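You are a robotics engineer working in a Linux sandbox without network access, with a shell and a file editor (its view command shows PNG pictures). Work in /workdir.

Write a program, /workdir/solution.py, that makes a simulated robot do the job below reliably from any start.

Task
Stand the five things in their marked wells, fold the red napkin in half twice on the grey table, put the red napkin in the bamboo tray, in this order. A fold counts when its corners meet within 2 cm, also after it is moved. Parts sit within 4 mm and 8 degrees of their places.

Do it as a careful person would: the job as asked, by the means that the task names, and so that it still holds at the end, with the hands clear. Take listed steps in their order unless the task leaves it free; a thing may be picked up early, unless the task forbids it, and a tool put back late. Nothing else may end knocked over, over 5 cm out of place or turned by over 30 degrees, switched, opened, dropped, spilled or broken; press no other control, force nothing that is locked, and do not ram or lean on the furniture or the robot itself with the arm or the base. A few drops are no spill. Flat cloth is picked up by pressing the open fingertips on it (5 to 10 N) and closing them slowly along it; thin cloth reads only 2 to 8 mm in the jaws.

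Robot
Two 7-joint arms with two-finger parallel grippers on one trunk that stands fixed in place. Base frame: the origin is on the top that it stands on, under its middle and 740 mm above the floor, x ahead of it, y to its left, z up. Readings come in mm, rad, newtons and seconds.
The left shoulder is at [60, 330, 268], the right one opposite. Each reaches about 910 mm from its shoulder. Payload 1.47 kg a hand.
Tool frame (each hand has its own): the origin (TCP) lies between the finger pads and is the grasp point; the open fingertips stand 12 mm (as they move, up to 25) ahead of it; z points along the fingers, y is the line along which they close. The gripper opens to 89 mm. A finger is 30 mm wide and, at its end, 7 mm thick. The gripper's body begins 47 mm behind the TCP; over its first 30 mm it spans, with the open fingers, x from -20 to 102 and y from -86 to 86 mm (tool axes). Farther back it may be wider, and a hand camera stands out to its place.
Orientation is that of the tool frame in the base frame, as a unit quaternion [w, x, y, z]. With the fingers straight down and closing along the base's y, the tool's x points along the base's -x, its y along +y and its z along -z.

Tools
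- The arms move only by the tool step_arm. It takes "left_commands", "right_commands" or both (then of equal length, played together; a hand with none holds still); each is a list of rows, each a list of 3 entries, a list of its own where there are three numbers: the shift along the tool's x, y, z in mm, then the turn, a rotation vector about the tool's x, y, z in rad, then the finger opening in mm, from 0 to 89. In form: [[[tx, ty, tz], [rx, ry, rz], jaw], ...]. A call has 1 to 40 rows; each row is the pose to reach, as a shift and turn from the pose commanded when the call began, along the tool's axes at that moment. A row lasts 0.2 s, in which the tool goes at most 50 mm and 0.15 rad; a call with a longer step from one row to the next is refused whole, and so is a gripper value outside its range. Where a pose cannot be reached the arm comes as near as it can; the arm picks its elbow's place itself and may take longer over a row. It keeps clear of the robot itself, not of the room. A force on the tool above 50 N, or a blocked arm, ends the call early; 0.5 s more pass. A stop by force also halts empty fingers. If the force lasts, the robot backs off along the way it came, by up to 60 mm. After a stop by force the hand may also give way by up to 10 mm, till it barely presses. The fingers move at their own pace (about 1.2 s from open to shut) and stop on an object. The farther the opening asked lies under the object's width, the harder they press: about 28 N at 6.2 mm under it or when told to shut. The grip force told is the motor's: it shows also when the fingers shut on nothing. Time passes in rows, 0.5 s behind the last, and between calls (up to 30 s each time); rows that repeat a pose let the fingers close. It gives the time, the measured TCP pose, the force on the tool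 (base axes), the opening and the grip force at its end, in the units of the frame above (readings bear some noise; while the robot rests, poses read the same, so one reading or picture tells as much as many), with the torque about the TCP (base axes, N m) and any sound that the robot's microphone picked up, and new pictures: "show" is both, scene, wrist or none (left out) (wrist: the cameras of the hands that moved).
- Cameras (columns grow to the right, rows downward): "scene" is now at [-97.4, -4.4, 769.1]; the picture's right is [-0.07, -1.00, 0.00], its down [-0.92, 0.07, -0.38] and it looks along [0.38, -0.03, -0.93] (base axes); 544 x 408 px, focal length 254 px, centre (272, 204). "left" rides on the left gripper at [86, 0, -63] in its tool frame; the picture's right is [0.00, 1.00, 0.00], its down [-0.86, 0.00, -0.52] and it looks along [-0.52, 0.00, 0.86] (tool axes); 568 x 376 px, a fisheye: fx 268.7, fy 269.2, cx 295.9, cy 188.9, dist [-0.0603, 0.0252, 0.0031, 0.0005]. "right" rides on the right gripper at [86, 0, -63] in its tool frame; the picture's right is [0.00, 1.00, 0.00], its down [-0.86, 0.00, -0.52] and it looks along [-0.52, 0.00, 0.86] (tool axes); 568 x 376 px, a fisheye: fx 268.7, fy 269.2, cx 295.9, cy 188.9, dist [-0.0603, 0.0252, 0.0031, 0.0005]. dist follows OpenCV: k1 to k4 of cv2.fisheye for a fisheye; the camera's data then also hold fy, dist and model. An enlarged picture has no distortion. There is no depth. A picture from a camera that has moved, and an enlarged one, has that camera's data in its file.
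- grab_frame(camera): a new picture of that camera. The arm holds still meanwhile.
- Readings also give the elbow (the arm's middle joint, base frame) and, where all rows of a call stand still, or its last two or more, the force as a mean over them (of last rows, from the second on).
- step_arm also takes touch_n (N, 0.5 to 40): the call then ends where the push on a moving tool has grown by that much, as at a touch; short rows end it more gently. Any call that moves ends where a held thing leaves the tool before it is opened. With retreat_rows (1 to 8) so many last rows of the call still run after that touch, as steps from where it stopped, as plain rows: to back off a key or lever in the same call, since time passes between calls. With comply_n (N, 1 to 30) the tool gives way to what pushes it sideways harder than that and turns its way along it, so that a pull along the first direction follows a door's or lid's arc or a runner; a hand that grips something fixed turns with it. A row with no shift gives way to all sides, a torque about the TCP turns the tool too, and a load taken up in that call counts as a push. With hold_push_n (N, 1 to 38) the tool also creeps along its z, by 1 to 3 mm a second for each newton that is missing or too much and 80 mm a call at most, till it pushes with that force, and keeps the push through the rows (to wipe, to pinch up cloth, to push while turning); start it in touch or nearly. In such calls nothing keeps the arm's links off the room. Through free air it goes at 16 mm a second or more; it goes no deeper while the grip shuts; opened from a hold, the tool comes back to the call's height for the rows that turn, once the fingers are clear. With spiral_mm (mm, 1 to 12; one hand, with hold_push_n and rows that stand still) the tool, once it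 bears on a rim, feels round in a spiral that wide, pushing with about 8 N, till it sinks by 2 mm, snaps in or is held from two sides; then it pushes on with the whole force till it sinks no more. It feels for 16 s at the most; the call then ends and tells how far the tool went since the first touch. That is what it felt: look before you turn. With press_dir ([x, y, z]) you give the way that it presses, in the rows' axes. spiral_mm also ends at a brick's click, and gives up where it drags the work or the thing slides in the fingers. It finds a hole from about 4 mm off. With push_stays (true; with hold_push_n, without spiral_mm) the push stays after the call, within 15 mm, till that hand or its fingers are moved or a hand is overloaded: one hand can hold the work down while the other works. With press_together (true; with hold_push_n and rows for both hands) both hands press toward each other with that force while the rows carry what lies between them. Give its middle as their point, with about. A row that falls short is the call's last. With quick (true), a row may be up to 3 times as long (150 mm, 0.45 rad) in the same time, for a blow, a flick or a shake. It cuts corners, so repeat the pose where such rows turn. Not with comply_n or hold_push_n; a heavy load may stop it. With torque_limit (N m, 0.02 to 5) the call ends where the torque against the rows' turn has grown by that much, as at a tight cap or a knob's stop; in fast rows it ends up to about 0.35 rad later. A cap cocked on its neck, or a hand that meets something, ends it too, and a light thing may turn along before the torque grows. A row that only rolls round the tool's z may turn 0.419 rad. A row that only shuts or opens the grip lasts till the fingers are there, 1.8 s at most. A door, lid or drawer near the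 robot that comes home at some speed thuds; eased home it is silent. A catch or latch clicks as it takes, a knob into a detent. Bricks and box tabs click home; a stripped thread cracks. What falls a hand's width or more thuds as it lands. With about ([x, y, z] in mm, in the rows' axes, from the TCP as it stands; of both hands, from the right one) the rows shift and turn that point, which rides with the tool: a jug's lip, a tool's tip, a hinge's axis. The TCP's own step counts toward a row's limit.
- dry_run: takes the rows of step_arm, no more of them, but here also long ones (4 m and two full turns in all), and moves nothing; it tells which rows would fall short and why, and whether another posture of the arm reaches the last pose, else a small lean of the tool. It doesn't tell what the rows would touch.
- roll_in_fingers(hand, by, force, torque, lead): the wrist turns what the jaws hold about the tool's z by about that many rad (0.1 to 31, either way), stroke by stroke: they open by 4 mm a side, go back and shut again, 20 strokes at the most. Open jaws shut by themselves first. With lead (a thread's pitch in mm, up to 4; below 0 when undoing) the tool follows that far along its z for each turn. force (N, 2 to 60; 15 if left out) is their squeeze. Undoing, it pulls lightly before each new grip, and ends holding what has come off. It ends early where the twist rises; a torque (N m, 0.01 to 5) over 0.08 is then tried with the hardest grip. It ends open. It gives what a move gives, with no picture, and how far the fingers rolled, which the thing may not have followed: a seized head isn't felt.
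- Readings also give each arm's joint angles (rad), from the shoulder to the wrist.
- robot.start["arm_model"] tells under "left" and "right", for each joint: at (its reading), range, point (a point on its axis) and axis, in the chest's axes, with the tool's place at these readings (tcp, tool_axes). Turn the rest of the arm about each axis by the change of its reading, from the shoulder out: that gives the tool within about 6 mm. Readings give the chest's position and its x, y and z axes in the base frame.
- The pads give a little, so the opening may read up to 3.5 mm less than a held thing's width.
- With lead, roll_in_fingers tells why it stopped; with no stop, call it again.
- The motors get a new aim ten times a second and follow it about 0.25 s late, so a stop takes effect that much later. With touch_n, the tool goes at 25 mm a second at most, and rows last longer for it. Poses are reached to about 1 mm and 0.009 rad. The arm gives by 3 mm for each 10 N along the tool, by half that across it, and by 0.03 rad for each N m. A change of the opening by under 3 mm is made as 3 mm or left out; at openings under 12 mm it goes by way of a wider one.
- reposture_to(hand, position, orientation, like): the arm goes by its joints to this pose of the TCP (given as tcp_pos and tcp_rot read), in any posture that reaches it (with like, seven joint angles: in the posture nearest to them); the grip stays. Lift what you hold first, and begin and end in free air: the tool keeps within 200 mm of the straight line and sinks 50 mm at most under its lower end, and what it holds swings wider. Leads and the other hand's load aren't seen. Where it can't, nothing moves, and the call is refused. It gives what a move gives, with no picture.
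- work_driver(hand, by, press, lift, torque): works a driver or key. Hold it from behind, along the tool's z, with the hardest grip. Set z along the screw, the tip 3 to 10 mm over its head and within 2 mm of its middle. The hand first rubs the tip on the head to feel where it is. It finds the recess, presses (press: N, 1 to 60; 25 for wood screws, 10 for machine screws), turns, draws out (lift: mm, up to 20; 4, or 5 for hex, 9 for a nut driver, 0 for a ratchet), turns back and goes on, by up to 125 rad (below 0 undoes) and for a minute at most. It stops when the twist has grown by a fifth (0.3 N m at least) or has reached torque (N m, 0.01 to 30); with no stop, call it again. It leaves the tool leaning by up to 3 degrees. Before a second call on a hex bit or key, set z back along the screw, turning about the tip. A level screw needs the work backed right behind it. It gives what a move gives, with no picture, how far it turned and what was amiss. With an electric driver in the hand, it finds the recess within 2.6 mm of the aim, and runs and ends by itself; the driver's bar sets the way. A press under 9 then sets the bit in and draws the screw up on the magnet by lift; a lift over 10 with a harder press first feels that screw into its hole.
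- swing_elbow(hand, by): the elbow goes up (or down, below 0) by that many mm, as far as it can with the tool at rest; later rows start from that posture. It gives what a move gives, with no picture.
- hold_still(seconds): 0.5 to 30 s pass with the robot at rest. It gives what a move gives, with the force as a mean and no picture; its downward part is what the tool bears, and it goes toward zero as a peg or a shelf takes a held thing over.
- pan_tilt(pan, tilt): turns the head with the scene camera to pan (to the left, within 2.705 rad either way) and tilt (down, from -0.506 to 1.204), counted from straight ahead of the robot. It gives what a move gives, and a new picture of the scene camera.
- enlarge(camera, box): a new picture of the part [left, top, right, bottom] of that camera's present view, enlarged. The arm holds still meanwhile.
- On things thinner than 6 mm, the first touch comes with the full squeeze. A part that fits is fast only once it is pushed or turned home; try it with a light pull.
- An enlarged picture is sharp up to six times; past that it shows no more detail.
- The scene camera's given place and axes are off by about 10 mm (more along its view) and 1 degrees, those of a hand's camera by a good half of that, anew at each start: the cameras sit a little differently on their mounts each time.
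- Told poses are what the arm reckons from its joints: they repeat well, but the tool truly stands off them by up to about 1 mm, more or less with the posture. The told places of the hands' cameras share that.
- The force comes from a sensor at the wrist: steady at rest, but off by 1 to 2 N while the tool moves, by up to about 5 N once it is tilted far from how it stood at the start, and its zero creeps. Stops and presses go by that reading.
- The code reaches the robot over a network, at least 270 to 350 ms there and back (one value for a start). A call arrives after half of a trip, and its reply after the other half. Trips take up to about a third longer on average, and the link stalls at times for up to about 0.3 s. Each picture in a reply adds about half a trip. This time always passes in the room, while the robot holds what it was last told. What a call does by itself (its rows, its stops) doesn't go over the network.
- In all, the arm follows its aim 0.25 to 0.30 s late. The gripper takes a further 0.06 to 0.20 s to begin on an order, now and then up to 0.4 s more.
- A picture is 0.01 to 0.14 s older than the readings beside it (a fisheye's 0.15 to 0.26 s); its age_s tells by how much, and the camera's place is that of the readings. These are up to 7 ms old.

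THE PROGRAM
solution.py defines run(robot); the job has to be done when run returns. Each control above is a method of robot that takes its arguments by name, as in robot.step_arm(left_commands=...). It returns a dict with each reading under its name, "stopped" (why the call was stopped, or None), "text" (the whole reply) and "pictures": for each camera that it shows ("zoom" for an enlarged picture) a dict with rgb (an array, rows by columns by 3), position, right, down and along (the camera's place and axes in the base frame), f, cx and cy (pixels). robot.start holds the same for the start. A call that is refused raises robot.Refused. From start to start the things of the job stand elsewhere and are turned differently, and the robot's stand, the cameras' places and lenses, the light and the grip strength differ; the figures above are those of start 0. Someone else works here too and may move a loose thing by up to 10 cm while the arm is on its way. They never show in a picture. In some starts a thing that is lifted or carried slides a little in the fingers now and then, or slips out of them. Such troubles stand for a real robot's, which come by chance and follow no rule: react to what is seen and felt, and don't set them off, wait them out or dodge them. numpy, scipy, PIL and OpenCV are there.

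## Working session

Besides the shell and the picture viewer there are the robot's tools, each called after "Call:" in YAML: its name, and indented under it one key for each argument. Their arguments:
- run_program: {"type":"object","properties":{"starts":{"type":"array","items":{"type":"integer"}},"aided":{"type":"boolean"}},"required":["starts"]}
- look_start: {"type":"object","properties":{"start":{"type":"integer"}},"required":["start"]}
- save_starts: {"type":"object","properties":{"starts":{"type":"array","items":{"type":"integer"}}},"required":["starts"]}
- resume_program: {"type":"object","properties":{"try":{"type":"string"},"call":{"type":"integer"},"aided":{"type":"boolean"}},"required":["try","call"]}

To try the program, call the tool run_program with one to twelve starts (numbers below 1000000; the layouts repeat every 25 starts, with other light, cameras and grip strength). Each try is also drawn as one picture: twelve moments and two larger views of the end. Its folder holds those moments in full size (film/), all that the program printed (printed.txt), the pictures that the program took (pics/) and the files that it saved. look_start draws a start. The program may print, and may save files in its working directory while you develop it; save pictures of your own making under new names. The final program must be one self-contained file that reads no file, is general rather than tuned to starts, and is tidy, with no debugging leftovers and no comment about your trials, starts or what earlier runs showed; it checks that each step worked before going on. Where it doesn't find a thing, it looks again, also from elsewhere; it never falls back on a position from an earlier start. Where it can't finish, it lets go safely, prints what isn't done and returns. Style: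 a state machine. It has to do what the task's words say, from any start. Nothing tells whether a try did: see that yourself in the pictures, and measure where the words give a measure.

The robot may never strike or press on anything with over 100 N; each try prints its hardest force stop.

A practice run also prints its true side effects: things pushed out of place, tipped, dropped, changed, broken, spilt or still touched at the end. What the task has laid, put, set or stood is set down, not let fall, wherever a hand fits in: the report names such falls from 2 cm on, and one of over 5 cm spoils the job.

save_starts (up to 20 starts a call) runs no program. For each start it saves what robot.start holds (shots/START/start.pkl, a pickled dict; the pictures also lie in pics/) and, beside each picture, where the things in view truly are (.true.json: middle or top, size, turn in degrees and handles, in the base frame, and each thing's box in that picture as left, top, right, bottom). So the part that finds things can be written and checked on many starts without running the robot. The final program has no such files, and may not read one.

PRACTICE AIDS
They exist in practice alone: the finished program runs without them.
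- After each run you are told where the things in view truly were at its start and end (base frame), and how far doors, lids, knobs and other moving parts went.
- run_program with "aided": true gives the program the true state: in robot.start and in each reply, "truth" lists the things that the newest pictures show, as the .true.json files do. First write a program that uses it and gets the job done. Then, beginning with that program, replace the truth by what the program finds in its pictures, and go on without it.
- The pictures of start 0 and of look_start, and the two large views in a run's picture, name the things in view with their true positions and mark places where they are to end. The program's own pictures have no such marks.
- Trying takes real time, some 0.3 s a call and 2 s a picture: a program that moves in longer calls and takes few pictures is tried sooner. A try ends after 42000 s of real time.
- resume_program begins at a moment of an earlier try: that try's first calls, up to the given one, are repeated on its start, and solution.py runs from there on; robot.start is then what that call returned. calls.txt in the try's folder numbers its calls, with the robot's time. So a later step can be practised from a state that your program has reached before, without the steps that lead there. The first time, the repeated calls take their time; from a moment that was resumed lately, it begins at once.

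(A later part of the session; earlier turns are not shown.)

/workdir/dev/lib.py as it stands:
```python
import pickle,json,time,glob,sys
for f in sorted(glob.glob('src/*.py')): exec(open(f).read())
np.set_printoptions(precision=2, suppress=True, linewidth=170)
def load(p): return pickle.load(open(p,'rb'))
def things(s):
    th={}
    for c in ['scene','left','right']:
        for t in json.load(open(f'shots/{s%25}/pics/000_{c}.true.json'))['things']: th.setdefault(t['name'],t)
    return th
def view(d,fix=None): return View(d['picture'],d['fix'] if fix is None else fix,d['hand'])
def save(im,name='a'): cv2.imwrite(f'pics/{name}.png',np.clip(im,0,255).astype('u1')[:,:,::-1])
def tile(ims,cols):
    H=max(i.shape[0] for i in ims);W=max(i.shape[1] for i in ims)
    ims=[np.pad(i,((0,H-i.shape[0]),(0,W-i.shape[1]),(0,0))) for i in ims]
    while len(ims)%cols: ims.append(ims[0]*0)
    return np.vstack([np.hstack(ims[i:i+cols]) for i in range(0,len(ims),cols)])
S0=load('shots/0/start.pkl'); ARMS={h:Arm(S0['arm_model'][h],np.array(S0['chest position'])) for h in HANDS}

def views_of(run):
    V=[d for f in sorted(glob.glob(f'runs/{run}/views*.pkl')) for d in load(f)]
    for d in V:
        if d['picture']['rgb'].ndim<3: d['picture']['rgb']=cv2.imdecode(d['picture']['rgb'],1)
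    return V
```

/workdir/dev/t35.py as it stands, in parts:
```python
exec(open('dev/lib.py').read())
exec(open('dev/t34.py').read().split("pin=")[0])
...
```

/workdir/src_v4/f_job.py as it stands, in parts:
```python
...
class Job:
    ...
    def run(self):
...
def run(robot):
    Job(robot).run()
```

```bash
cd /workdir && cat > dev/zj.py <<'EOF'
# zj.py RUN_startS:n ... : crops of the jaw pictures, turned so that the table is level
exec(open('dev/lib.py').read())
ims=[]
for a in sys.argv[1:]:
    run,*f=a.split(':')
    for d in views_of(run):
        if 'hand' in d or not any(x==d['tag'] or x==str(d['n']) for x in f): continue
        p=d['picture']; pos=np.array(p['position']); side=1 if np.array(p['along'])[1]<0 else -1
        y=pos[1]-side*(86-16)
        xs=np.arange(440,560,0.3); zs=np.arange(60,-30,-0.3); X,Z=np.meshgrid(xs,zs)
        Q=np.stack([X,X*0+y,Z],-1)-pos; c=Q@np.array([p['right'],p['down'],p['along']]).T
        uv=(c[...,:2]/c[...,2:]*p['f']+[p['cx'],p['cy']]).astype('f4')
        im=cv2.remap(p['rgb'],uv,None,1); im=np.ascontiguousarray((255*(im/255.)**0.6).astype('u1'))
        px=lambda x,z:(int((x-440)/0.3),int((60-z)/0.3))
        cv2.line(im,px(440,0),px(500.6,0),(0,255,0),1); cv2.line(im,px(500.6,0),px(500.6,-20),(0,255,0),1)
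        cv2.putText(im,f"{run[-2:]} {d['n']} {'l' if side>0 else 'r'} {d['tag']}",(3,12),0,0.45,(255,255,0),1); ims.append(im)
save(tile(ims,4))
EOF
python3 dev/zj.py 060_start36:before 060_start37:before 060_start41:before 060_start42:before 060_start45:before
```

```text
(no output)
```

View /workdir/pics/a.png

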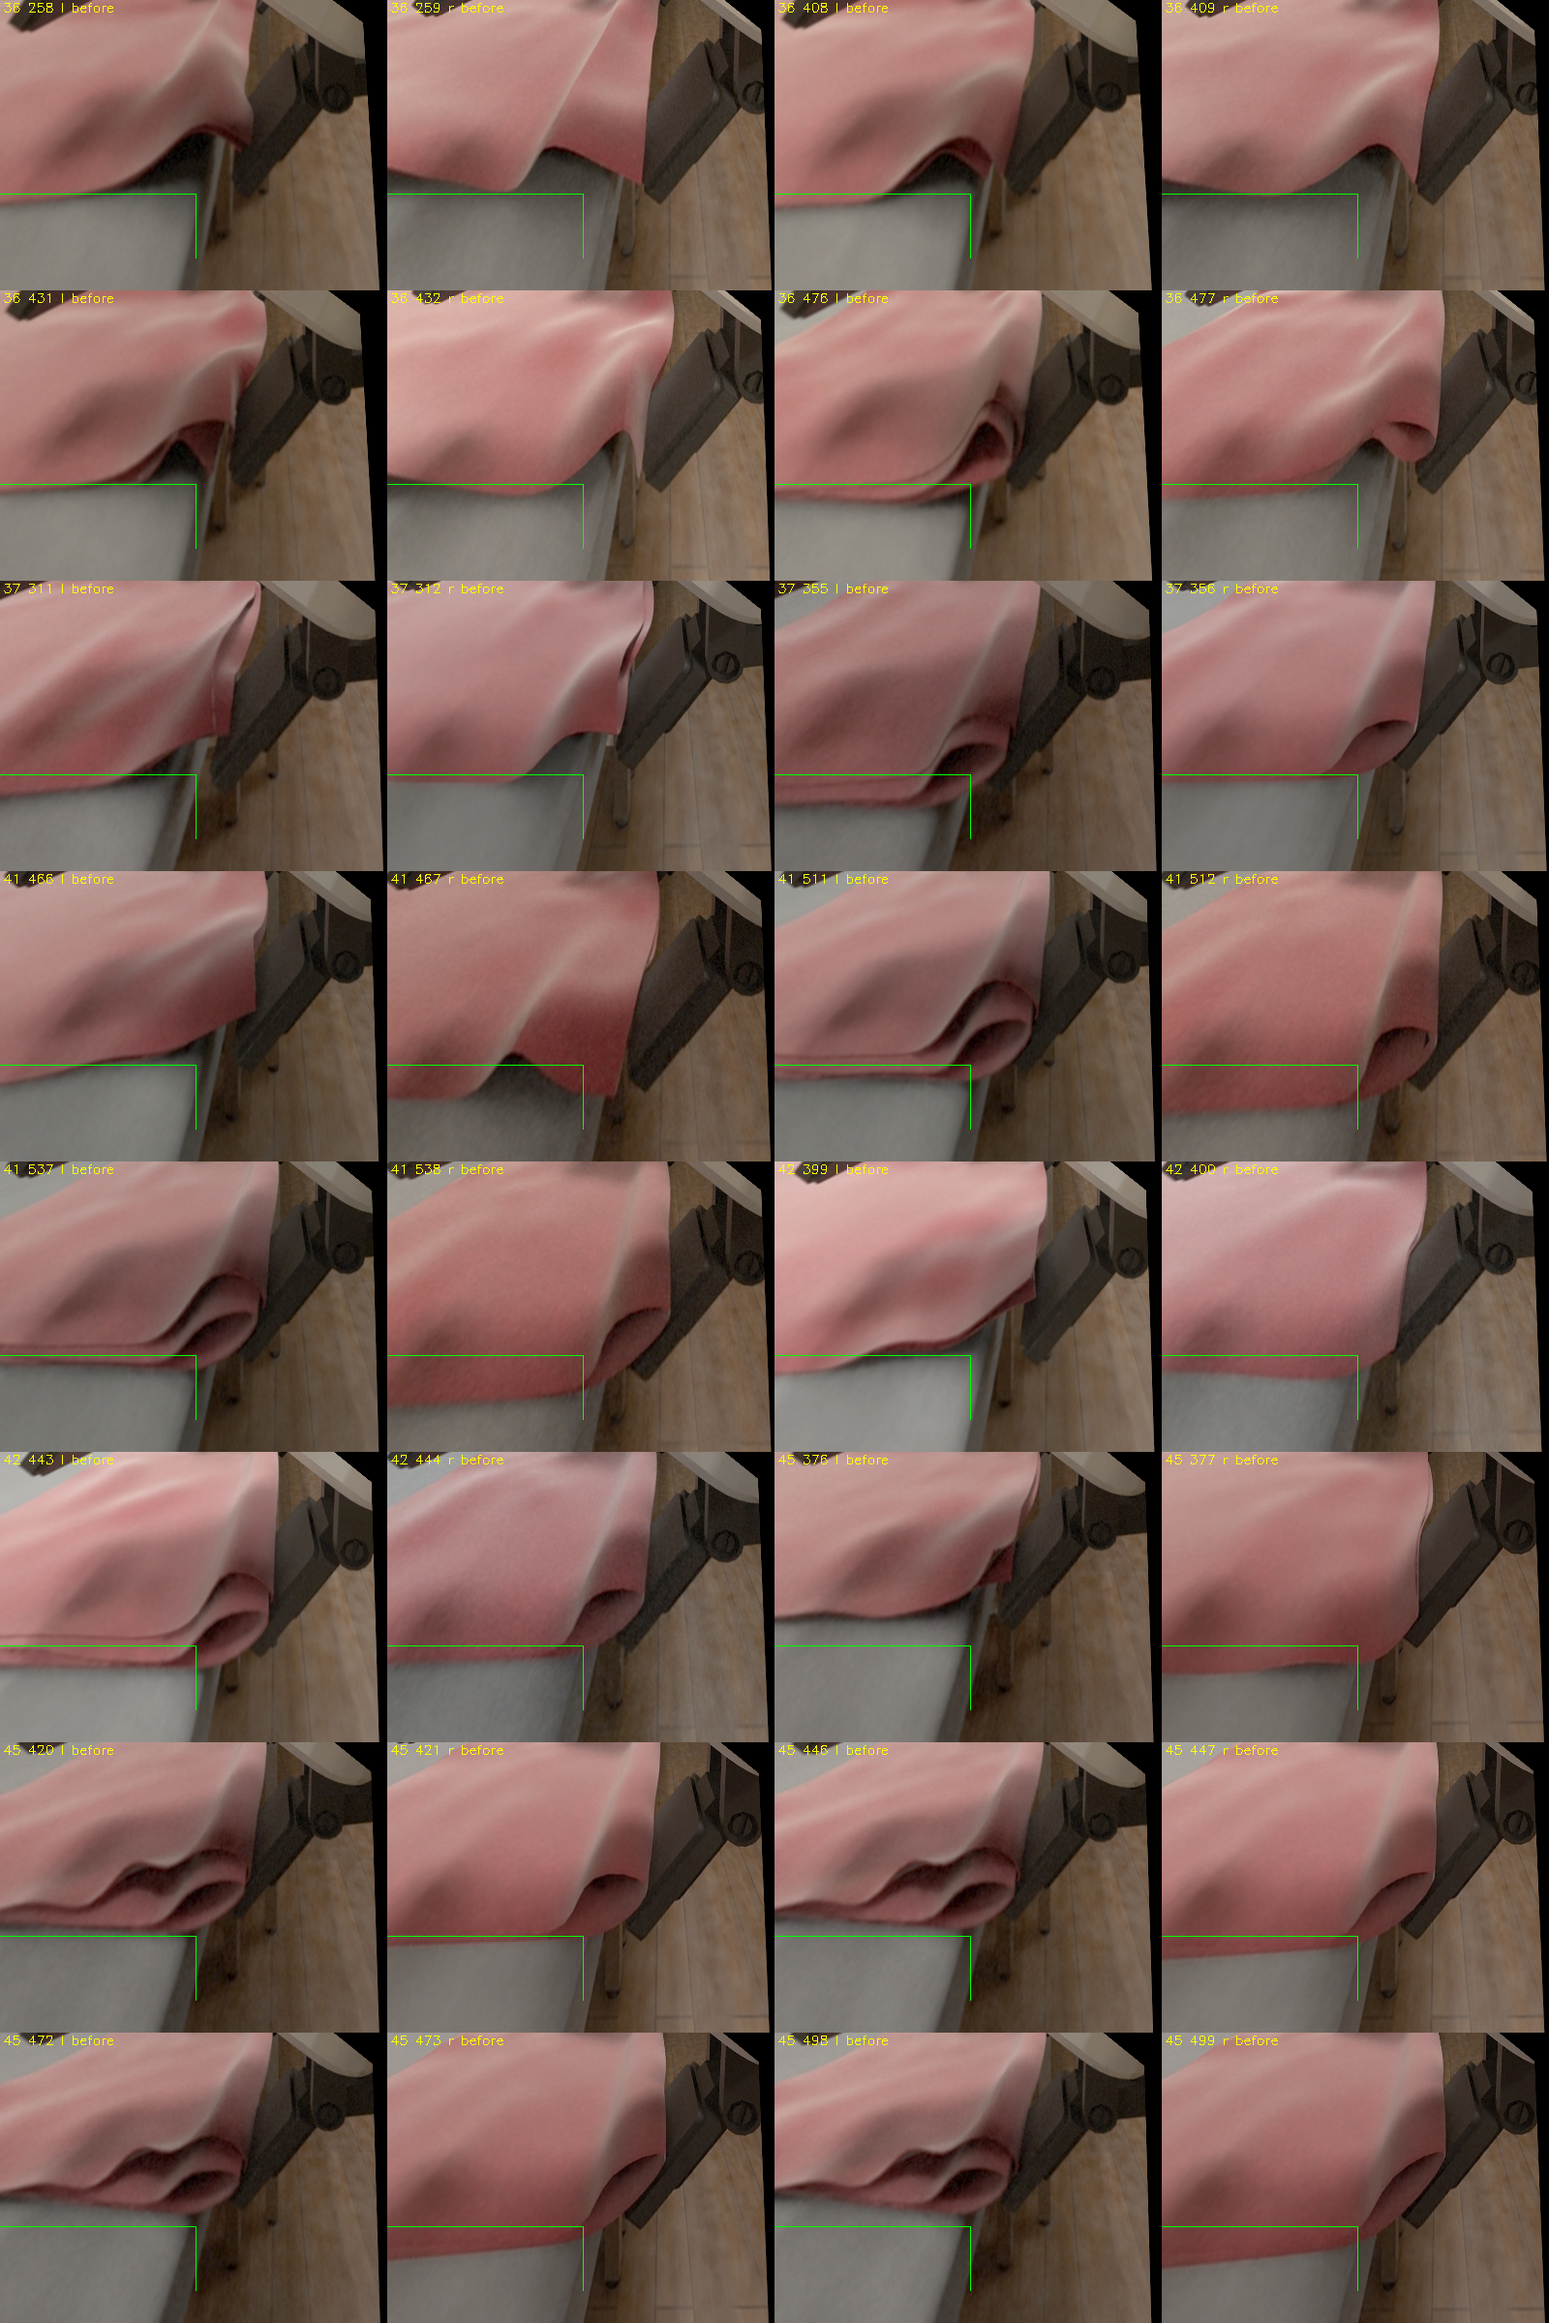

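```bash
cd /workdir && cat dev/queue.txt | head -20; for r in runs/02[0-9]_* runs/03[0-9]_* runs/040_* runs/04[2-9]_* runs/05[0-5]_*; do echo "== $r $(wc -l < $r/log.txt)"; grep -i "gap\|pinched\|grip" $r/log.txt | head -5 | cut -c1-170; done 2>&1 | head -150
```

```text
== runs/020_start0 17
== runs/021_start0 17
== runs/022_start0 15
== runs/023_start0 15
== runs/024_start0 23
      left corner 2 in tool [-14.  13.  26.] gap 4.0 [ 0.6 -0.3  1.7]
      right corner 3 in tool [  5. -18.  26.] gap 1.6 [-0.4 -0.1  0.7]
      left corner 2 in tool [-23.  14.  27.] gap 1.6 [ 2.3 -0.7  0. ]
      right corner 3 in tool [-11. -21.  38.] gap 1.6 [-2.3  0.  -0.5]
      left corner 2 in tool [-26.  12.  31.] gap 1.6 [ 1.8 -0.2  1.8]
== runs/025_start0 34
   - left [313.  55.  26.] corner 2 in tool [-20.   1.  26.] gap 2.0 [-0.8  0.6 10.2]
   - right [ 424. -116.   27.] corner 3 in tool [ 7. 10. 27.] gap 2.0 [-0.2 -0.4  6.8]
   - left [ 183. -236.  346.] corner 2 in tool [-15.   4.  35.] gap 2.0 [ 2.5 -0.5 -1. ]
   - right [ 452. -237.  346.] corner 3 in tool [-1. 14. 43.] gap 2.0 [-3.1 -0.2  0. ]
   - left [185. 110.  37.] corner 2 in tool [-15.   3.  35.] gap 2.0 [ 2.2 -0.8  0.2]
== runs/026_start0 34
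   - left [161. -30.  26.] corner 2 in tool [ -13. -146.   24.] gap 2.0 [ 0.4 -1.4  5.5]
   - right [460. -24.  26.] corner 3 in tool [  16. -144.   26.] gap 2.0 [-1.3 -0.6  7.3]
   - left [170.  56. 194.] corner 2 in tool [-10.   4. 172.] gap 2.0 [ 0.7 -1.1  0. ]
   - right [465.  55. 194.] corner 3 in tool [ 18. -12. 170.] gap 2.0 [ 0.   0.  -0.2]
   - left [ 169. -139.   34.] corner 2 in tool [ -11. -124.  104.] gap 2.0 [ 1.2 -1.7  0.9]
== runs/027_start0 28
   - left [318.   4.  26.] corner 2 in tool [  15. -146.   23.] gap 2.0 [ 0.5 -2.   6.7]
   - right [ 318. -126.   27.] corner 3 in tool [-138. -150.   26.] gap 2.0 [0.6 0.6 7.9]
   - left [215.  18. 195.] corner 2 in tool [  7.  -3. 172.] gap 2.0 [ 0.1 -2.7 -0.6]
   - right [ 214. -116.  195.] corner 1 in tool [-64. -12. 186.] gap 2.0 [ 0.1  2.3 -0.3]
   - left [409.  18.  33.] corner 0 in tool [ -31. -104.   87.] gap 2.0 [-0.4 -0.4 -0.2]
== runs/028_start0 14
TEST 40 20 10 gap 4.8 z 27.1 [ 1.4 -0.3 19.1] top 18.0 [[-17, 10], [22, 17], [22, 17], [-14, 9]]
== runs/029_start0 21
   - left [320.   2.  27.] corner 2 in tool [  19. -143.   23.] gap 2.8 [-0.3 -1.6 19.8]
   - right [ 320. -124.   26.] corner 2 in tool [-145.  143.   25.] gap 5.6 [-0.8 -0.3 21.5]
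== runs/030_start0 34
   - left [320.   2.  26.] corner 3 in tool [ 17. 142.  26.] gap 2.4 [-1.  -0.9 22.2]
   - right [ 320. -124.   26.] corner 3 in tool [-144. -141.   26.] gap 2.0 [-2.7 -1.  25.4]
   - left [215.  16. 193.] corner 1 in tool [  6. -19. 161.] gap 2.4 [ 0.7 -3.5 -0.5]
   - right [ 214. -115.  196.] corner 2 in tool [-153.   15.  149.] gap 2.0 [ 0.   2.9 -0.2]
   - left [410.  16.  32.] corner 3 in tool [  20. -100.   90.] gap 2.4 [-0.4 -1.3  0.1]
== runs/031_start0 28
   - left [316.   7.  36.] corner 2 in tool [  30. -125.   35.] gap 4.4 [ 0.1 -1.1 -0.3]
   - right [ 316. -128.   36.] corner 3 in tool [-143. -147.   35.] gap 2.4 [ 0.   0.  -0.2]
   - left [215.  16. 198.] corner 2 in tool [ 22.  -3. 167.] gap 4.4 [ 0.6 -0.5 -0.4]
   - right [ 216. -114.  199.] corner 3 in tool [-168.  -31.  150.] gap 2.4 [0.3 0.3 0. ]
   - left [410.  15.  37.] corner 3 in tool [  19. -108.   99.] gap 4.0 [ 0.4 -0.2 -0.3]
== runs/032_start0 4
   pinched [[237, 42, 1], [236, 44, 1], [254, 51, 3], [251, 38, 1]] top 29.0 max 19.0 gaps [4.0, 4.8] Fy [np.float64(-0.8), np.float64(-0.1)] call 10
   hanging [[227, 336, 30], [223, 333, 32], [207, 340, 58], [223, 324, 30]] top 194.0 max 36.0 gaps [4.0, 4.8] Fy [np.float64(-0.4), np.float64(0.1)] call 13
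   LAID [[254, 326, 6], [253, 324, 7], [272, 336, 8], [259, 317, 6]] top 24.0 max 23.0 gaps [26.0, 26.0] Fy [np.float64(-0.7), np.float64(0.1)] call 18
== runs/033_start0 4
   pinched [[236, 43, 1], [235, 44, 1], [252, 49, 4], [250, 39, 1]] top 23.0 max 18.0 gaps [4.0, 2.8] Fy [np.float64(-1.1), np.float64(0.3)] call 10
   hanging [[217, 334, 29], [215, 330, 30], [218, 346, 58], [216, 321, 30]] top 194.0 max 38.0 gaps [4.0, 2.8] Fy [np.float64(-0.6), np.float64(0.2)] call 13
   LAID [[258, 322, 6], [255, 317, 6], [273, 331, 7], [261, 310, 6]] top 31.0 max 24.0 gaps [26.0, 25.6] Fy [np.float64(-0.7), np.float64(0.0)] call 18
== runs/034_start0 4
   pinched [[454, 33, 1], [170, 25, 1], [174, 22, 2], [449, 29, 2]] top 31.0 max 284.0 gaps [2.0, 2.0] Fy [np.float64(-2.0), np.float64(1.1)] call 11
   hanging [[224, 9, 5], [209, 29, 27], [192, 27, 32], [240, 25, 32]] top 190.0 max 48.0 gaps [2.0, 2.0] Fy [np.float64(0.2), np.float64(-0.8)] call 14
   LAID [[230, 16, 1], [258, 38, 1], [257, 36, 2], [265, 31, 1]] top 29.0 max 38.0 gaps [26.0, 25.6] Fy [np.float64(-1.0), np.float64(0.2)] call 19
== runs/035_start0 5
   first [[477, 2, 1], [157, 6, 1], [160, 3, 2], [474, -2, 2]] top 43.0 max 320.0 gaps [32.0, 4.0] Fy [np.float64(-0.5), np.float64(0.3)] call 12
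   pinched [[460, 11, 1], [171, 17, 1], [174, 14, 2], [452, 10, 2]] top 42.0 max 289.0 gaps [4.4, 4.0] Fy [np.float64(-0.8), np.float64(0.3)] call 16
   hanging [[227, 27, 20], [222, 28, 21], [210, 28, 27], [227, 24, 28]] top 191.0 max 18.0 gaps [4.0, 4.0] Fy [np.float64(-0.8), np.float64(0.0)] call 19
   LAID [[248, 34, 1], [249, 35, 1], [252, 32, 3], [264, 32, 1]] top 19.0 max 16.0 gaps [26.0, 26.0] Fy [np.float64(-1.0), np.float64(0.0)] call 24
== runs/036_start0 4
   in hand [[208, -34, 1], [211, -40, 3], [215, -29, 9], [273, -29, 2]] top 35.0 max 65.0 gaps [4.4, 4.4] Fy [-0.2, 0.6] call 3
   LAID [[208, -34, 1], [211, -40, 3], [215, -31, 9], [273, -29, 2]] top 23.0 max 65.0 gaps [25.6, 25.6] Fy [-0.7, 0.2] call 7
== runs/037_start0 4
   in hand [[226, -29, 2], [229, -27, 7], [234, -21, 12], [293, -26, 2]] top 22.0 max 67.0 gaps [4.8, 4.4] Fy [-0.7, 0.1] call 3
   LAID [[226, -30, 2], [229, -27, 7], [233, -22, 12], [293, -26, 2]] top 21.0 max 67.0 gaps [25.6, 25.6] Fy [-0.6, -0.2] call 7
== runs/038_start0 4
   pinched [[234, 34, 1], [235, 35, 1], [239, 32, 3], [249, 33, 1]] top 26.0 max 15.0 gaps [4.4, 3.2] Fy [-1.0, 0.2] call 13
   hanging [[225, 334, 28], [209, 329, 29], [204, 332, 39], [224, 326, 30]] top 195.0 max 24.0 gaps [4.4, 3.2] Fy [-0.4, -0.1] call 16
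   LAID [[253, 324, 6], [252, 320, 7], [255, 318, 8], [261, 320, 6]] top 22.0 max 9.0 gaps [26.0, 26.0] Fy [-0.5, -0.1] call 21
== runs/039_start0 4
   in hand [[246, 35, 1], [247, 36, 1], [250, 33, 3], [263, 32, 1]] top 41.0 max 17.0 gaps [4.0, 4.0] Fy [-0.3, 0.0] call 3
   LAID [[245, 35, 1], [246, 36, 1], [249, 33, 3], [262, 31, 1]] top 19.0 max 17.0 gaps [26.0, 26.0] Fy [-0.9, 0.0] call 7
== runs/040_start0 4
   in hand [[263, 34, 1], [264, 34, 1], [266, 30, 3], [278, 21, 1]] top 29.0 max 20.0 gaps [4.0, 4.0] Fy [-0.4, 0.0] call 3
   LAID [[262, 33, 1], [263, 34, 1], [266, 29, 3], [278, 21, 1]] top 19.0 max 20.0 gaps [26.0, 26.0] Fy [-0.7, 0.4] call 7
== runs/042_start0 26
    edge_grip(rig, hand, place, inward, heading, **k)
  File "solution.py", line 1584, in edge_grip
== runs/043_start0 8
   edge grip left (318, 61) {'opening': 40, 'inside': 30, 'roll': 0.06, 'force': 8, 'pin': 1.0, 'pitch': 0.0} z 26.2 gap 4.0
   lifted gap 4.0
   edge grip left (420, 62) {'opening': 40, 'inside': 30, 'roll': 0.0, 'force': 8, 'pin': 1.0, 'pitch': 0.0} z 26.6 gap 2.4
   lifted gap 2.4
   edge grip left (235, 60) {'opening': 40, 'inside': 30, 'roll': 0.14, 'force': 8, 'pin': 1.0, 'pitch': 0.0} z 26.5 gap 0.0
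== runs/044_start0 6
   edge grip left [305.  61.] {'opening': 38, 'inside': 28, 'roll': 0.045, 'force': 8, 'pin': 1.0, 'pitch': 0.0} z 26.1 gap 3.6
   pinched [[466, 64, 1], [163, 60, 1], [171, 64, 7], [464, 61, 2]] top 34.0 max 303.0 gaps [3.6, 2.8] call 12
   hanging [[251, 45, 9], [192, 80, 68], [174, 98, 97], [252, 58, 28]] top 192.0 max 128.0 gaps [3.6, 2.8] call 16
   down [[249, 45, 1], [267, 68, 1], [290, 83, 4], [282, 59, 1]] top 46.0 max 56.0 gaps [3.6, 2.8] call 20
   LAID [[249, 44, 1], [265, 67, 1], [291, 84, 5], [281, 59, 1]] top 46.0 max 58.0 gaps [25.6, 25.6] call 26
== runs/045_start0 18
   gripped [(1.6, 28.0), (0.4, 0.2)]
   gripped [[486, 59, 1], [159, 61, 1], [179, 50, 27], [479, 59, 2]] top 28.0 max 327.0 gaps [1.6, 0.4] call 12
== runs/046_start0 11
   slid [[487, 53, 1], [154, 53, 1], [150, 53, 9], [480, 52, 2]] top 9.0 max 337.0 gaps [30.0, 30.0] call 8
   gripped [(2.0, 27.9), (2.4, 28.1)]
   gripped [[473, 46, 1], [170, 49, 1], [167, 48, 9], [463, 47, 2]] top 31.0 max 306.0 gaps [2.0, 2.4] call 25
   hanging [[241, 10, 1], [205, -14, 1], [206, 55, 26], [243, 47, 26]] top 190.0 max 76.0 gaps [2.0, 2.4] call 29
   down [[265, 10, 1], [236, -27, 15], [265, 54, 6], [288, 48, 1]] top 30.0 max 92.0 gaps [2.0, 2.4] call 31
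== runs/047_start0 23
== runs/048_start0 14
   gripped [(3.2, 12.2), (2.8, 28.0)]
   gripped [[468, 42, 1], [188, 61, 1], [185, 62, 9], [448, 52, 1]] top 46.0 max 284.0 gaps [3.2, 2.8] call 10
   hanging [[256, 21, 1], [243, 51, 21], [225, 60, 21], [250, 51, 23]] top 186.0 max 54.0 gaps [3.2, 2.8] call 12
   down [[271, 31, 1], [266, 57, 1], [267, 61, 12], [277, 52, 1]] top 42.0 max 32.0 gaps [3.2, 2.8] call 14
   LAID [[271, 31, 1], [266, 56, 1], [267, 60, 12], [277, 52, 1]] top 18.0 max 31.0 gaps [26.0, 25.6] call 19
== runs/049_start0 7
   gripped [(4.4, 9.0)]
   gripped [[259, 41, 1], [298, 62, 1], [293, 63, 10], [276, 56, 1]] top 50.0 max 44.0 gaps [4.4, 25.6] call 9
   up [[339, 49, 4], [334, 64, 54], [319, 70, 60], [276, 56, 1]] top 120.0 max 79.0 gaps [4.4, 25.6] call 13
   down [[349, 48, 1], [288, 40, 2], [286, 57, 11], [275, 63, 1]] top 48.0 max 76.0 gaps [4.4, 25.6] call 15
   LAID [[329, 48, 1], [256, 36, 2], [257, 61, 7], [257, 62, 1]] top 38.0 max 74.0 gaps [78.8, 25.6] call 21
== runs/050_start0 12
CODE ys = {'left': 44, 'right': -89}; slide(rig, ys, 440, 33); face_grip(rig, ys, 520); c = reverse(rig, ys); x = c[:, 0].max() - 25; page(rig, ys, x); let_go(rig, ys, x)
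   slid [[517, 59, -7], [185, 64, 1], [181, 64, 9], [513, 59, 2]] top 9.0 max 336.0 gaps [30.0, 30.0] call 7
   gripped [(3.2, 8.6, array([ 0. , -0.5,  1.7])), (2.0, 27.9, array([-0.1,  0.4,  2.1]))]
   gripped [[507, 59, 20], [187, 64, 1], [183, 64, 9], [506, 58, 19]] top 20.0 max 324.0 gaps [3.2, 2.0] call 17
   hanging [[519, 59, 270], [555, 57, -64], [538, 62, -69], [519, 58, 266]] top 270.0 max 340.0 gaps [2.4, 2.0] call 19
== runs/051_start0 27
CODE ys = {'left': 44, 'right': -89}; rig.jaw.update(left=0, right=0); rig.move({h: [shifted(rig.pose(h), (-23, 0))] for h in HANDS}, 20); c = corners_now(rig, 'dragged')
   dragged [[211, 59, 52], [515, 61, 6], [517, 64, -9], [211, 58, 49]] top 52.0 max 312.0 gaps [2.4, 2.0] call 2
   turning [[422, 57, 114], [515, 61, 6], [517, 64, -9], [420, 56, 112]] top 114.0 max 156.0 gaps [2.4, 2.0] call 6
   down [[504, 56, 24], [517, 62, 6], [519, 63, -9], [503, 56, 23]] top 25.0 max 37.0 gaps [2.8, 2.0] call 9
   open [[540, 56, 12], [545, 62, 2], [524, 64, -32], [536, 57, 13]] top 15.0 max 47.0 gaps [49.6, 50.4] call 12
== runs/052_start0 12
CODE ys = {'left': 44, 'right': -89}; rig.jaw.update(left=0, right=0); carry_cloth(rig, [tips(ys, 470, 55, 0.5), tips(ys, 497, 16, 0.5)], 20); corners_now(rig, 'down'); c
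   down [[505, 57, 31], [516, 62, 6], [518, 63, -9], [504, 57, 29]] top 31.0 max 42.0 gaps [2.4, 2.0] call 2
   open [[523, 58, 3], [517, 62, 3], [518, 63, -9], [517, 58, 6]] top 16.0 max 16.0 gaps [40.4, 40.0] call 5
   LAID [[523, 58, 3], [517, 62, 3], [518, 63, -9], [517, 58, 6]] top 16.0 max 16.0 gaps [40.4, 40.0] call 11
   gripped [(3.6, 9.9, array([-0.7, -0.7,  3.6])), (3.2, 8.7, array([0.6, 0.3, 2.2]))]
== runs/053_start0 18
== runs/054_start0 36
== runs/055_start0 28
```

```bash
cd /workdir && sed -n '/^5[0-9] /,$p' runs/060_start46/calls.log | grep -v "the force on the tool changed by as much as was asked; the commanded pose now lies on the row's line, as far along as the tool got$" | cut -c1-200 | head -30; grep "top" runs/060_start46/log.txt; echo; grep -A2 "^32[6-9] \|^33[0-5] " runs/060_start43/calls.log | cut -c1-250; echo; grep -A2 "^20[2-7] " runs/060_start44/calls.log | cut -c1-250
```

```text
50 reposture_to {'hand': 'right', 'position': [234.68455881932408, -429.25802976200964, 141.91402785375857]} real 291 t=97.0 |r [234.9, -429.1, 142.2] F[0.1, 0.3, -0.2] gap 88.8 gf 0.2 None
51 step_arm {'right_commands': 1} real 294 t=98.5 |r [235.0, -429.0, 142.1] F[0.1, 0.2, -0.2] gap 76.8 gf 0.1 None
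52 dry_run {'right_commands': 4} real 295
53 hold_still {'seconds': 0.5} real 298 t=100.2  None
54 grab_frame {'camera': 'right'} real 300
55 step_arm {'right_commands': 5} real 305 t=102.6 |r [243.3, -404.0, 73.9] F[0.0, 0.2, 0.0] gap 76.8 gf 0.1 None
56 step_arm {'right_commands': 1} real 311 t=105.0 |r [243.2, -403.9, 74.2] F[-0.2, 0.4, 0.1] gap 57.6 gf 27.0 None
57 step_arm {'right_commands': 24} real 332 t=111.4 |r [243.6, 263.9, 168.7] F[0.2, 0.4, -1.1] gap 57.6 gf 27.1 None
58 hold_still {'seconds': 0.5} real 336 t=112.8  None
59 enlarge {'camera': 'right', 'box': [214, 119, 389, 342]} real 338
60 step_arm {'right_commands': 7} real 346 t=115.6 |r [192.1, 349.7, 113.9] F[0.0, 0.2, -0.5] gap 57.6 gf 27.4 None
61 step_arm {'right_commands': 2} real 352 t=117.6 |r [190.5, 350.2, 104.0] F[0.3, 0.5, -0.8] gap 57.6 gf 27.5 None
63 step_arm {'right_commands': 2} real 363 t=121.2 |r [191.7, 349.5, 103.7] F[0.1, 0.3, -0.8] gap 57.6 gf 27.1 None
64 step_arm {'right_commands': 1} real 365 t=122.2 |r [194.1, 349.4, 102.9] F[0.2, 0.2, -0.8] gap 57.6 gf 27.8 None
66 step_arm {'right_commands': 2} real 377 t=125.9 |r [193.4, 349.7, 103.8] F[0.2, 0.4, -0.7] gap 57.6 gf 28.4 None
67 step_arm {'right_commands': 1} real 380 t=126.9 |r [192.7, 351.0, 103.1] F[0.2, 0.4, -0.8] gap 57.6 gf 27.4 None
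69 step_arm {'right_commands': 2} real 392 t=130.8 |r [191.6, 351.3, 103.1] F[0.2, 0.3, -0.9] gap 57.6 gf 26.7 None
70 step_arm {'right_commands': 1} real 396 t=131.9 |r [190.3, 351.4, 103.8] F[0.4, 0.4, -0.7] gap 57.6 gf 27.3 None
72 step_arm {'right_commands': 2} real 408 t=135.4 |r [190.6, 350.5, 103.4] F[0.2, 0.3, -0.8] gap 57.6 gf 27.2 None
73 step_arm {'right_commands': 1} real 412 t=136.5 |r [189.2, 349.2, 102.8] F[0.1, 0.3, -0.8] gap 57.6 gf 27.3 None
75 step_arm {'right_commands': 2} real 430 t=140.0 |r [190.2, 349.6, 102.8] F[0.2, 0.3, -0.8] gap 57.6 gf 27.5 None
76 step_arm {'right_commands': 1} real 435 t=141.0 |r [190.5, 347.9, 103.3] F[0.2, 0.5, -0.8] gap 57.6 gf 26.9 None
78 step_arm {'right_commands': 2} real 452 t=144.6 |r [191.8, 347.2, 103.0] F[0.2, 0.4, -0.4] gap 57.6 gf 27.1 None
79 step_arm {'right_commands': 1} real 459 t=145.7 |r [192.8, 347.0, 103.3] F[0.2, 0.4, -0.7] gap 57.6 gf 27.2 None
81 step_arm {'right_commands': 2} real 483 t=149.3 |r [192.8, 347.7, 104.0] F[0.1, 0.5, -0.7] gap 57.6 gf 27.8 None
   top PICKS 0.0 [ 0.21 -0.95]
   top PICKS 95.0 [1.45 0.38]
   top PICKS 5.0 [-0.21  0.74]
   top WATER 0.0 [-0.72  1.71]
   top WATER 95.0 [ 3.35 -1.17]

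326 hold_still {'seconds': 0.5} real 2479 t=648.8  None
327 grab_frame {'camera': 'right'} real 2481
328 step_arm {'left_commands': 5, 'right_commands': 5} real 2487 t=652.0 |l [326.3, 76.3, 33.5] F[0.1, 0.1, -0.2] gap 43.9 gf 0.1 |r [332.6, -224.8, 33.6] F[0.1, 0.3, 0.2] gap 43.6 gf 0.1 None
329 step_arm {'left_commands': 21, 'right_commands': 21, 'hold_push_n': 6.0} real 2615 t=670.8 |l [327.1, 74.5, 26.0] F[0.2, -0.1, 5.4] gap 2.0 gf 28.2 |r [334.1, -224.3, 25.8] F[-1.2, -0.5, 8.9] gap 2.0 gf 28.1 None
330 step_arm {'left_commands': 1, 'right_commands': 1} real 2632 t=671.9 |l [325.7, 75.9, 36.8] F[0.1, 0.0, -0.4] gap 2.0 gf 28.1 |r [332.2, -224.8, 37.1] F[-0.1, 0.2, 0.1] gap 2.0 gf 28.0 None
331 step_arm {'left_commands': 23, 'right_commands': 23} real 2694 t=677.7 |l [161.8, 100.5, 190.8] F[0.5, 0.0, -0.5] gap 2.0 gf 27.3 |r [456.5, 105.5, 192.3] F[-0.4, 0.2, 0.1] gap 2.0 gf 27.7 None
332 step_arm {'left_commands': 14, 'right_commands': 14} real 2738 t=681.5 |l [159.8, -95.0, 34.1] F[0.1, 0.4, -0.2] gap 2.0 gf 28.0 |r [456.0, -94.7, 35.3] F[-0.2, 0.4, 0.1] gap 2.0 gf 27.7 None
333 step_arm {'left_commands': 1, 'right_commands': 1} real 2754 t=683.0 |l [159.9, -94.8, 34.2] F[0.0, 0.3, -0.1] gap 26.1 gf 0.1 |r [456.4, -94.8, 35.3] F[-0.3, 0.3, 0.4] gap 26.1 gf 0.1 None
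334 step_arm {'left_commands': 8, 'right_commands': 8} real 2769 t=686.4 |l [159.9, -109.2, 171.5] F[0.0, 0.0, 0.0] gap 26.1 gf 0.1 |r [456.4, -109.3, 173.7] F[-0.1, 0.3, -0.2] gap 26.1 gf 0.1 None
335 reposture_to {'hand': 'left', 'position': [362.98743267480853, 640.0535559632079, 263.569029037501]} real 2781 t=691.2 |l [363.8, 640.6, 263.2] F[0.3, 0.2, 0.0] gap 26.1 gf 0.1 None
336 step_arm {'right_commands': 20} real 2797 t=696.2 |r [452.5, -84.6, 302.2] F[0.2, 0.3, -0.1] gap 88.8 gf 0.0 None
337 step_arm {'right_commands': 3} real 2801 t=697.7 |r [452.1, -80.7, 322.1] F[0.0, 0.8, 0.1] gap 88.8 gf 0.1 None

202 step_arm {'left_commands': 16, 'right_commands': 16} real 1869 t=419.1 |l [274.6, -65.4, 203.7] F[1.1, -0.5, -0.3] gap 4.0 gf 7.1 |r [425.9, -83.6, 188.8] F[-1.3, 0.8, 0.4] gap 2.4 gf 3.8 None
      > left hand out of reach, approached as far as the arm can: row 9 (row 9: the arm would meet the other arm; short by 25.0 mm and 0.0 rad)
203 step_arm {'left_commands': 8, 'right_commands': 8} real 1885 t=420.4 |l [274.9, -101.1, 170.7] F[2.1, -0.3, -0.5] gap 4.0 gf 7.6 |r [425.5, -123.9, 150.7] F[-2.3, 1.0, 0.4] gap 2.4 gf 3.8 None
      > left hand out of reach, approached as far as the arm can: row 2 (row 2: the arm would meet the other arm; short by 13.0 mm and 0.0 rad)
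204 step_arm {'left_commands': 6, 'right_commands': 6} real 1896 t=421.5 |l [275.1, -116.4, 157.2] F[3.0, -1.0, -0.7] gap 4.0 gf 7.1 |r [424.7, -144.6, 131.7] F[-3.2, 1.3, 0.8] gap 2.9 gf 5.0 None
      > left hand out of reach, approached as far as the arm can: row 1 (row 1: the arm would meet the other arm; short by 12.0 mm and 0.0 rad)
205 step_arm {'left_commands': 6, 'right_commands': 6} real 1907 t=422.6 |l [276.4, -127.0, 146.9] F[5.1, -1.6, -1.6] gap 4.4 gf 7.9 |r [425.0, -160.3, 116.0] F[-5.3, 2.2, 1.6] gap 3.3 gf 6.7 None
      > left hand out of reach, approached as far as the arm can: row 1 (row 1: the arm would meet the other arm; short by 15.0 mm and 0.0 rad)
206 step_arm {'left_commands': 5, 'right_commands': 5} real 1917 t=423.7 |l [276.9, -140.5, 135.5] F[5.9, -2.3, -1.8] gap 4.4 gf 8.2 |r [423.8, -176.8, 100.5] F[-6.1, 2.8, 1.7] gap 3.5 gf 7.2 None
      > left hand out of reach, approached as far as the arm can: row 1 (row 1: the arm would meet the other arm; short by 15.0 mm and 0.0 rad)
207 step_arm {'left_commands': 5, 'right_commands': 5} real 1927 t=424.8 |l [277.7, -150.7, 124.3] F[6.8, -2.6, -2.0] gap 4.4 gf 8.3 |r [424.4, -190.4, 88.1] F[-7.0, 3.2, 2.3] gap 3.5 gf 8.0 None
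      > left hand out of reach, approached as far as the arm can: row 1 (row 1: the arm would meet the other arm; short by 13.0 mm and 0.0 rad)
208 step_arm {'left_commands': 19, 'right_commands': 19} real 1968 t=429.6 |l [231.0, 38.4, 106.3] F[4.8, -2.1, 0.1] gap 4.4 gf 7.3 |r [381.3, -0.1, 103.2] F[-4.9, 2.5, 0.7] gap 2.9 gf 5.6 None
```

```bash
cd /workdir && cat src/c_things.py
```

```text
# ---------------------------------------------------------------- the five things

@dataclass(frozen=True)
class Kind:
    """A thing's shape, its look and where it is gripped."""
    name: str
    label: str      # of its well
    radius: float   # where it is gripped
    height: float
    top: float      # radius of its top
    shade: tuple    # its side against the table: log brightness, log red/green, log blue/green
    grip: float     # height of the TCP on it
    reach: float    # how far the TCP stands short of its axis

    @property
    def opening(self):
        return 2 * self.radius + 20


KINDS = (Kind("toothpick case", "PICKS", 12, 72, 12.3, (-0.75, -0.18, 0.16), 66, 13),
         Kind("water cup", "WATER", 28.5, 72, 29.2, (-0.5, 0.0, 0.0), 74, 11),
         Kind("oil cruet", "OIL", 17, 76, 12.4, (-0.75, -0.13, -0.38), 54, 13),
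         Kind("pepper shaker", "PEPPER", 15, 63, 14.2, (-1.05, 0.0, 0.0), 58, 14),
         Kind("salt shaker", "SALT", 15, 63, 14.2, (-0.1, 0.04, -0.07), 58, 14))
GRIP_PITCH = 0.8
PLACING_HEADING = 2.07  # from the tray's x axis; leaves the fingers room among the wells
CARRY_HEIGHT = 95.0     # of a carried thing's foot
LEAST_SCORE = 0.15


def shades_of(view):
    """Log brightness, log red/green and log blue/green of each pixel, against the table's grey."""
    red, green, blue = np.moveaxis(np.log(blurred(view.rgb, 0.7) + 5), -1, 0)
    shades = np.stack([(red + green + blue) / 3, red - green, blue - green], -1)
    table = Plan((120, -420), (480, 80), 8.0)
    samples = table.draw(view, shades, 0)[table.draw(view, view.open_part(), 0) > 0.99]
    unred = samples[:, 1] < np.percentile(samples[:, 1], 10) + 0.25
    return shades - np.median(samples[unred], axis=0)


def edge_ways(image, seen):
    """The cosine and the sine of twice each cell's slope angle, fading where there is no edge."""
    along_x, along_y = np.gradient(blurred(image, 0.7), axis=(0, 1))
    xx, yy, xy = [(a * b).sum(-1) for a, b in ((along_x,) * 2, (along_y,) * 2, (along_x, along_y))]
    weight = seen / (xx + yy + 0.05 ** 2)
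    return (xx - yy) * weight, 2 * xy * weight


def bell(offsets, sigma):
    return np.exp(-0.5 * (offsets / sigma) ** 2)


def mean_under(image, weights):
    return cv2.filter2D(image, -1, weights / np.abs(weights).sum())


def ring_evidence(image, seen, radius):
    """For each cell of a plan, how fully edges run round it at that many cells."""
    offsets = Plan((-int(radius) - 3,) * 2, (int(radius) + 4,) * 2, 1.0).places
    band = bell(length(offsets) - radius, 0.7)
    twice = unit(2 * np.arctan2(offsets[..., 1], offsets[..., 0]))
    return sum(cv2.filter2D(edges, -1, band * part) for edges, part in zip(edge_ways(image, seen), twice)) / band.sum()


def standing_scores(views, kinds, plan, floor=0.0):
    """How well each kind's top edge and side shade fit at each place of the plan."""
    scores = {kind: np.full(plan.places.shape[:2], 0.3 * np.log(0.1)) for kind in kinds}
    counts = {kind: np.full(plan.places.shape[:2], 0.3) for kind in kinds}
    for view in views:
        shades, mask = shades_of(view), view.open_part()
        sides = [plan.draw(view, shades, floor + z) for z in (22, 30, 38)]
        for kind in kinds:
            top = floor + kind.height
            seen = cv2.erode(plan.draw(view, mask, top), np.ones((5, 5)))
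            edge = ring_evidence(plan.draw(view, shades, top), seen, kind.top / plan.cell)
            match = np.mean([1 / (1 + (((side - kind.shade) / (0.4, 0.13, 0.15)) ** 2).sum(-1))
                             for side in sides], axis=0)
            fit = blurred(edge * (0.2 + 0.8 * match), 0.6)
            scores[kind] += seen * np.log(np.maximum(fit, 0.02))
            counts[kind] += seen
    return {kind: np.exp(scores[kind] / counts[kind]) for kind in kinds}


def find_things(views, kinds, plan, free):
    """Places of those of the kinds that stand on the plan's free cells, no two in one spot."""
    choices = []
    for kind, score in standing_scores(views, kinds, plan).items():
        score *= free
        peaks = [(LEAST_SCORE, kind, None)]
        while len(peaks) < 4 and score.max() > LEAST_SCORE:
            place = plan.places.reshape(-1, 2)[score.argmax()]
            peaks.append((score.max(), kind, place))
            score[length(plan.places - place) < 22] = 0
        choices.append(peaks)

    def worth(choice):
        standing = [(kind, place) for _, kind, place in choice if place is not None]
        apart = all(length(p - q) > a.radius + b.radius - 4 for (a, p), (b, q) in combinations(standing, 2))
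        return apart * sum(score for score, _, _ in choice)

    return {kind: place for _, kind, place in max(product(*choices), key=worth) if place is not None}


def trace_top(view, kind, place, floor, reach, mask=None):
    """The middle of a thing's top, if its round edge shows within reach of the place."""
    shades, z = blurred(np.log(view.rgb + 10), 0.6), floor + kind.height
    mask = view.open_part() if mask is None else mask
    plan = Plan(place - reach - kind.top - 6, place + reach + kind.top + 6, 1.0)
    evidence = ring_evidence(2 * plan.draw(view, shades, z), plan.draw(view, mask, z), kind.top)
    guess = plan.places.reshape(-1, 2)[np.argmax(evidence * (length(plan.places - place) < reach))]
    middle, radius, share = trace_circle(view, 60 * shades, guess, z, kind.top, 3.0, mask=mask)
    return middle if share > 0.55 and abs(radius / kind.top - 1) < 0.17 else None


def grip_pose(kind, place, floor, heading):
    """The hand's pose that grips a thing whose foot is at that place and height."""
    return pose_of(place - kind.reach * unit(heading), floor + kind.grip, heading, GRIP_PITCH)


def clearance(pose, opening, others):
    """The least room between the hand and the other things, given as (kind, place, floor)."""
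    points = hand_points(opening) @ axes_of(pose).T + pose[:3]
    room = [np.hypot(np.maximum(length(points[:, :2] - place) - kind.radius, 0),
                     np.maximum(points[:, 2] - floor - kind.height, 0)).min()
            for kind, place, floor in others]
    return min(room, default=np.inf)


def approach_pose(grip):
    """From here the hand's camera sees the thing that it is about to grip."""
    return raised(shifted(grip, -25 * unit(grip[3])), 68)


def carry_poses(kind, grip, well, heading):
    """From the grip up, round the robot's trunk, to where the well shows beyond the thing."""
    behind = well - (2.3 * kind.top + 30) * unit(heading)
    return [raised(grip, CARRY_HEIGHT), grip_pose(kind, (max(grip[0], 310), -50), CARRY_HEIGHT, heading),
            grip_pose(kind, behind, CARRY_HEIGHT, heading)]


def ways_to_grip(arm, kind, place, others, well, placing_heading):
    """Grips by which the thing can be taken to its well, the best first, as (hold, heading)."""
    rated = []
    for slant, shy in product(np.radians(np.arange(-176, 177, 8)), (0, 4)):
        hold, heading = replace(kind, reach=kind.reach + shy), angle_of(place - arm.foot) + slant
        grip = grip_pose(hold, place, 0.0, heading)
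        room = clearance(grip, kind.opening, others)
        if room > 3 and arm.foot_room(grip, kind.opening) > FOOT_ROOM:
            rated.append((min(room, 20) - 3 * abs(slant - 1.6) - 3 * shy, hold, heading, grip))
    for _, hold, heading, grip in sorted(rated, key=lambda way: -way[0]):
        stops = [approach_pose(grip), grip, *carry_poses(hold, grip, well, placing_heading)]
        joints = arm.posture(stops[0])
        poses = [pose for a, b in zip(stops, stops[1:]) for pose in steps_between(a, b, 60, 0.3)]
        if joints is not None and arm.follow(joints, poses) is not None:
            yield hold, heading


# ---- a thing that has fallen over

FALLEN_PITCH = -0.35    # of the grip on it; a quarter turn upward from there stands it on its far end
LEAST_LYING_SCORE = 0.14
LEAST_MARKS = 0.12      # the contrast on a thing's top


def find_fallen(views, kind, plan, free, turns, floor=0.0):
    """The score, place and turn at which the long edges, ends and shade of a lying thing fit best."""
    size = 2 * int(kind.height / 4 + 8)
    offsets = Plan((-size,) * 2, (size + 1,) * 2, plan.cell).places
    scores, counts = np.full((len(turns), *plan.places.shape[:2]), 0.3 * np.log(0.05)), 0.3
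    for view in views:
        shades = shades_of(view)
        flank, back = [plan.draw(view, shades, floor + share * kind.radius) for share in (1.0, 1.85)]
        seen = cv2.erode(plan.draw(view, view.open_part(), floor + kind.radius), np.ones((5, 5)))
        edges = np.array([edge_ways(flank, seen), edge_ways(back, seen)])
        match = 1 / (1 + (((flank - kind.shade) / (0.6, 0.13, 0.15)) ** 2).sum(-1))
        for score, turn in zip(scores, turns):
            along, across = np.moveaxis(turned(offsets, -turn), -1, 0)
            on_flank, on_back = np.tensordot(edges, unit(2 * turn), (1, 0))
            within, wide = np.abs(along) < 0.45 * kind.height, np.abs(across) < 0.7 * kind.radius
            one, other = [np.maximum(mean_under(-on_flank, within * bell(across - side * kind.radius, 2.5)), 0)
                          for side in (-1.05, 1.05)]
            ends = np.maximum(mean_under(on_back, wide * bell(np.abs(along) - kind.height / 2, 2.5)), 0)
            fit = np.sqrt(one * other) * (0.3 + 2 * ends) * (0.2 + 0.8 * mean_under(match, 1.0 * within * wide))
            score += seen * np.log(np.maximum(fit, 0.02))
        counts += seen
    scores = np.exp(scores / counts) * free
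    turn, row, column = np.unravel_index(scores.argmax(), scores.shape)
    return scores.max(), plan.places[row, column], turns[turn]


def end_marks(view, kind, place, floor, heading):
    """The contrast on the end of a lying thing that points toward heading. Its foot is plain."""
    spots = Plan((-kind.radius - 12,) * 2, (kind.radius + 12.5,) * 2, 1.0).places
    face = view.sample(np.log(view.rgb + 10), at_height(
        place + kind.height / 2 * unit(heading) + spots[..., :1] * unit(heading + PI / 2),
        floor + kind.radius + spots[..., 1:]))
    rim = np.maximum(*[ring_evidence(2 * face, 1.0, radius) for radius in (kind.top, kind.radius)])
    middle = spots.reshape(-1, 2)[np.argmax(rim * (length(spots) < 8))]
    return face.mean(-1)[length(spots - middle) < 0.65 * kind.top].std()


def fallen_grip(kind, place, floor, heading, pitch=FALLEN_PITCH):
    """The hand's pose that grips a lying thing near the end that points toward heading."""
    return pose_of(place + (kind.grip - 5 - kind.height / 2 - 15 * (pitch - FALLEN_PITCH)) * unit(heading),
                   floor + max(30.0, kind.radius + 10), heading, pitch)


def stood_up(kind, place, heading):
    """The pose in which that grip has the thing standing at the place."""
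    short = max(30.0 - kind.radius, 10.0)
    return pose_of(place - short * unit(heading), kind.grip - 5, heading, FALLEN_PITCH + PI / 2)
```

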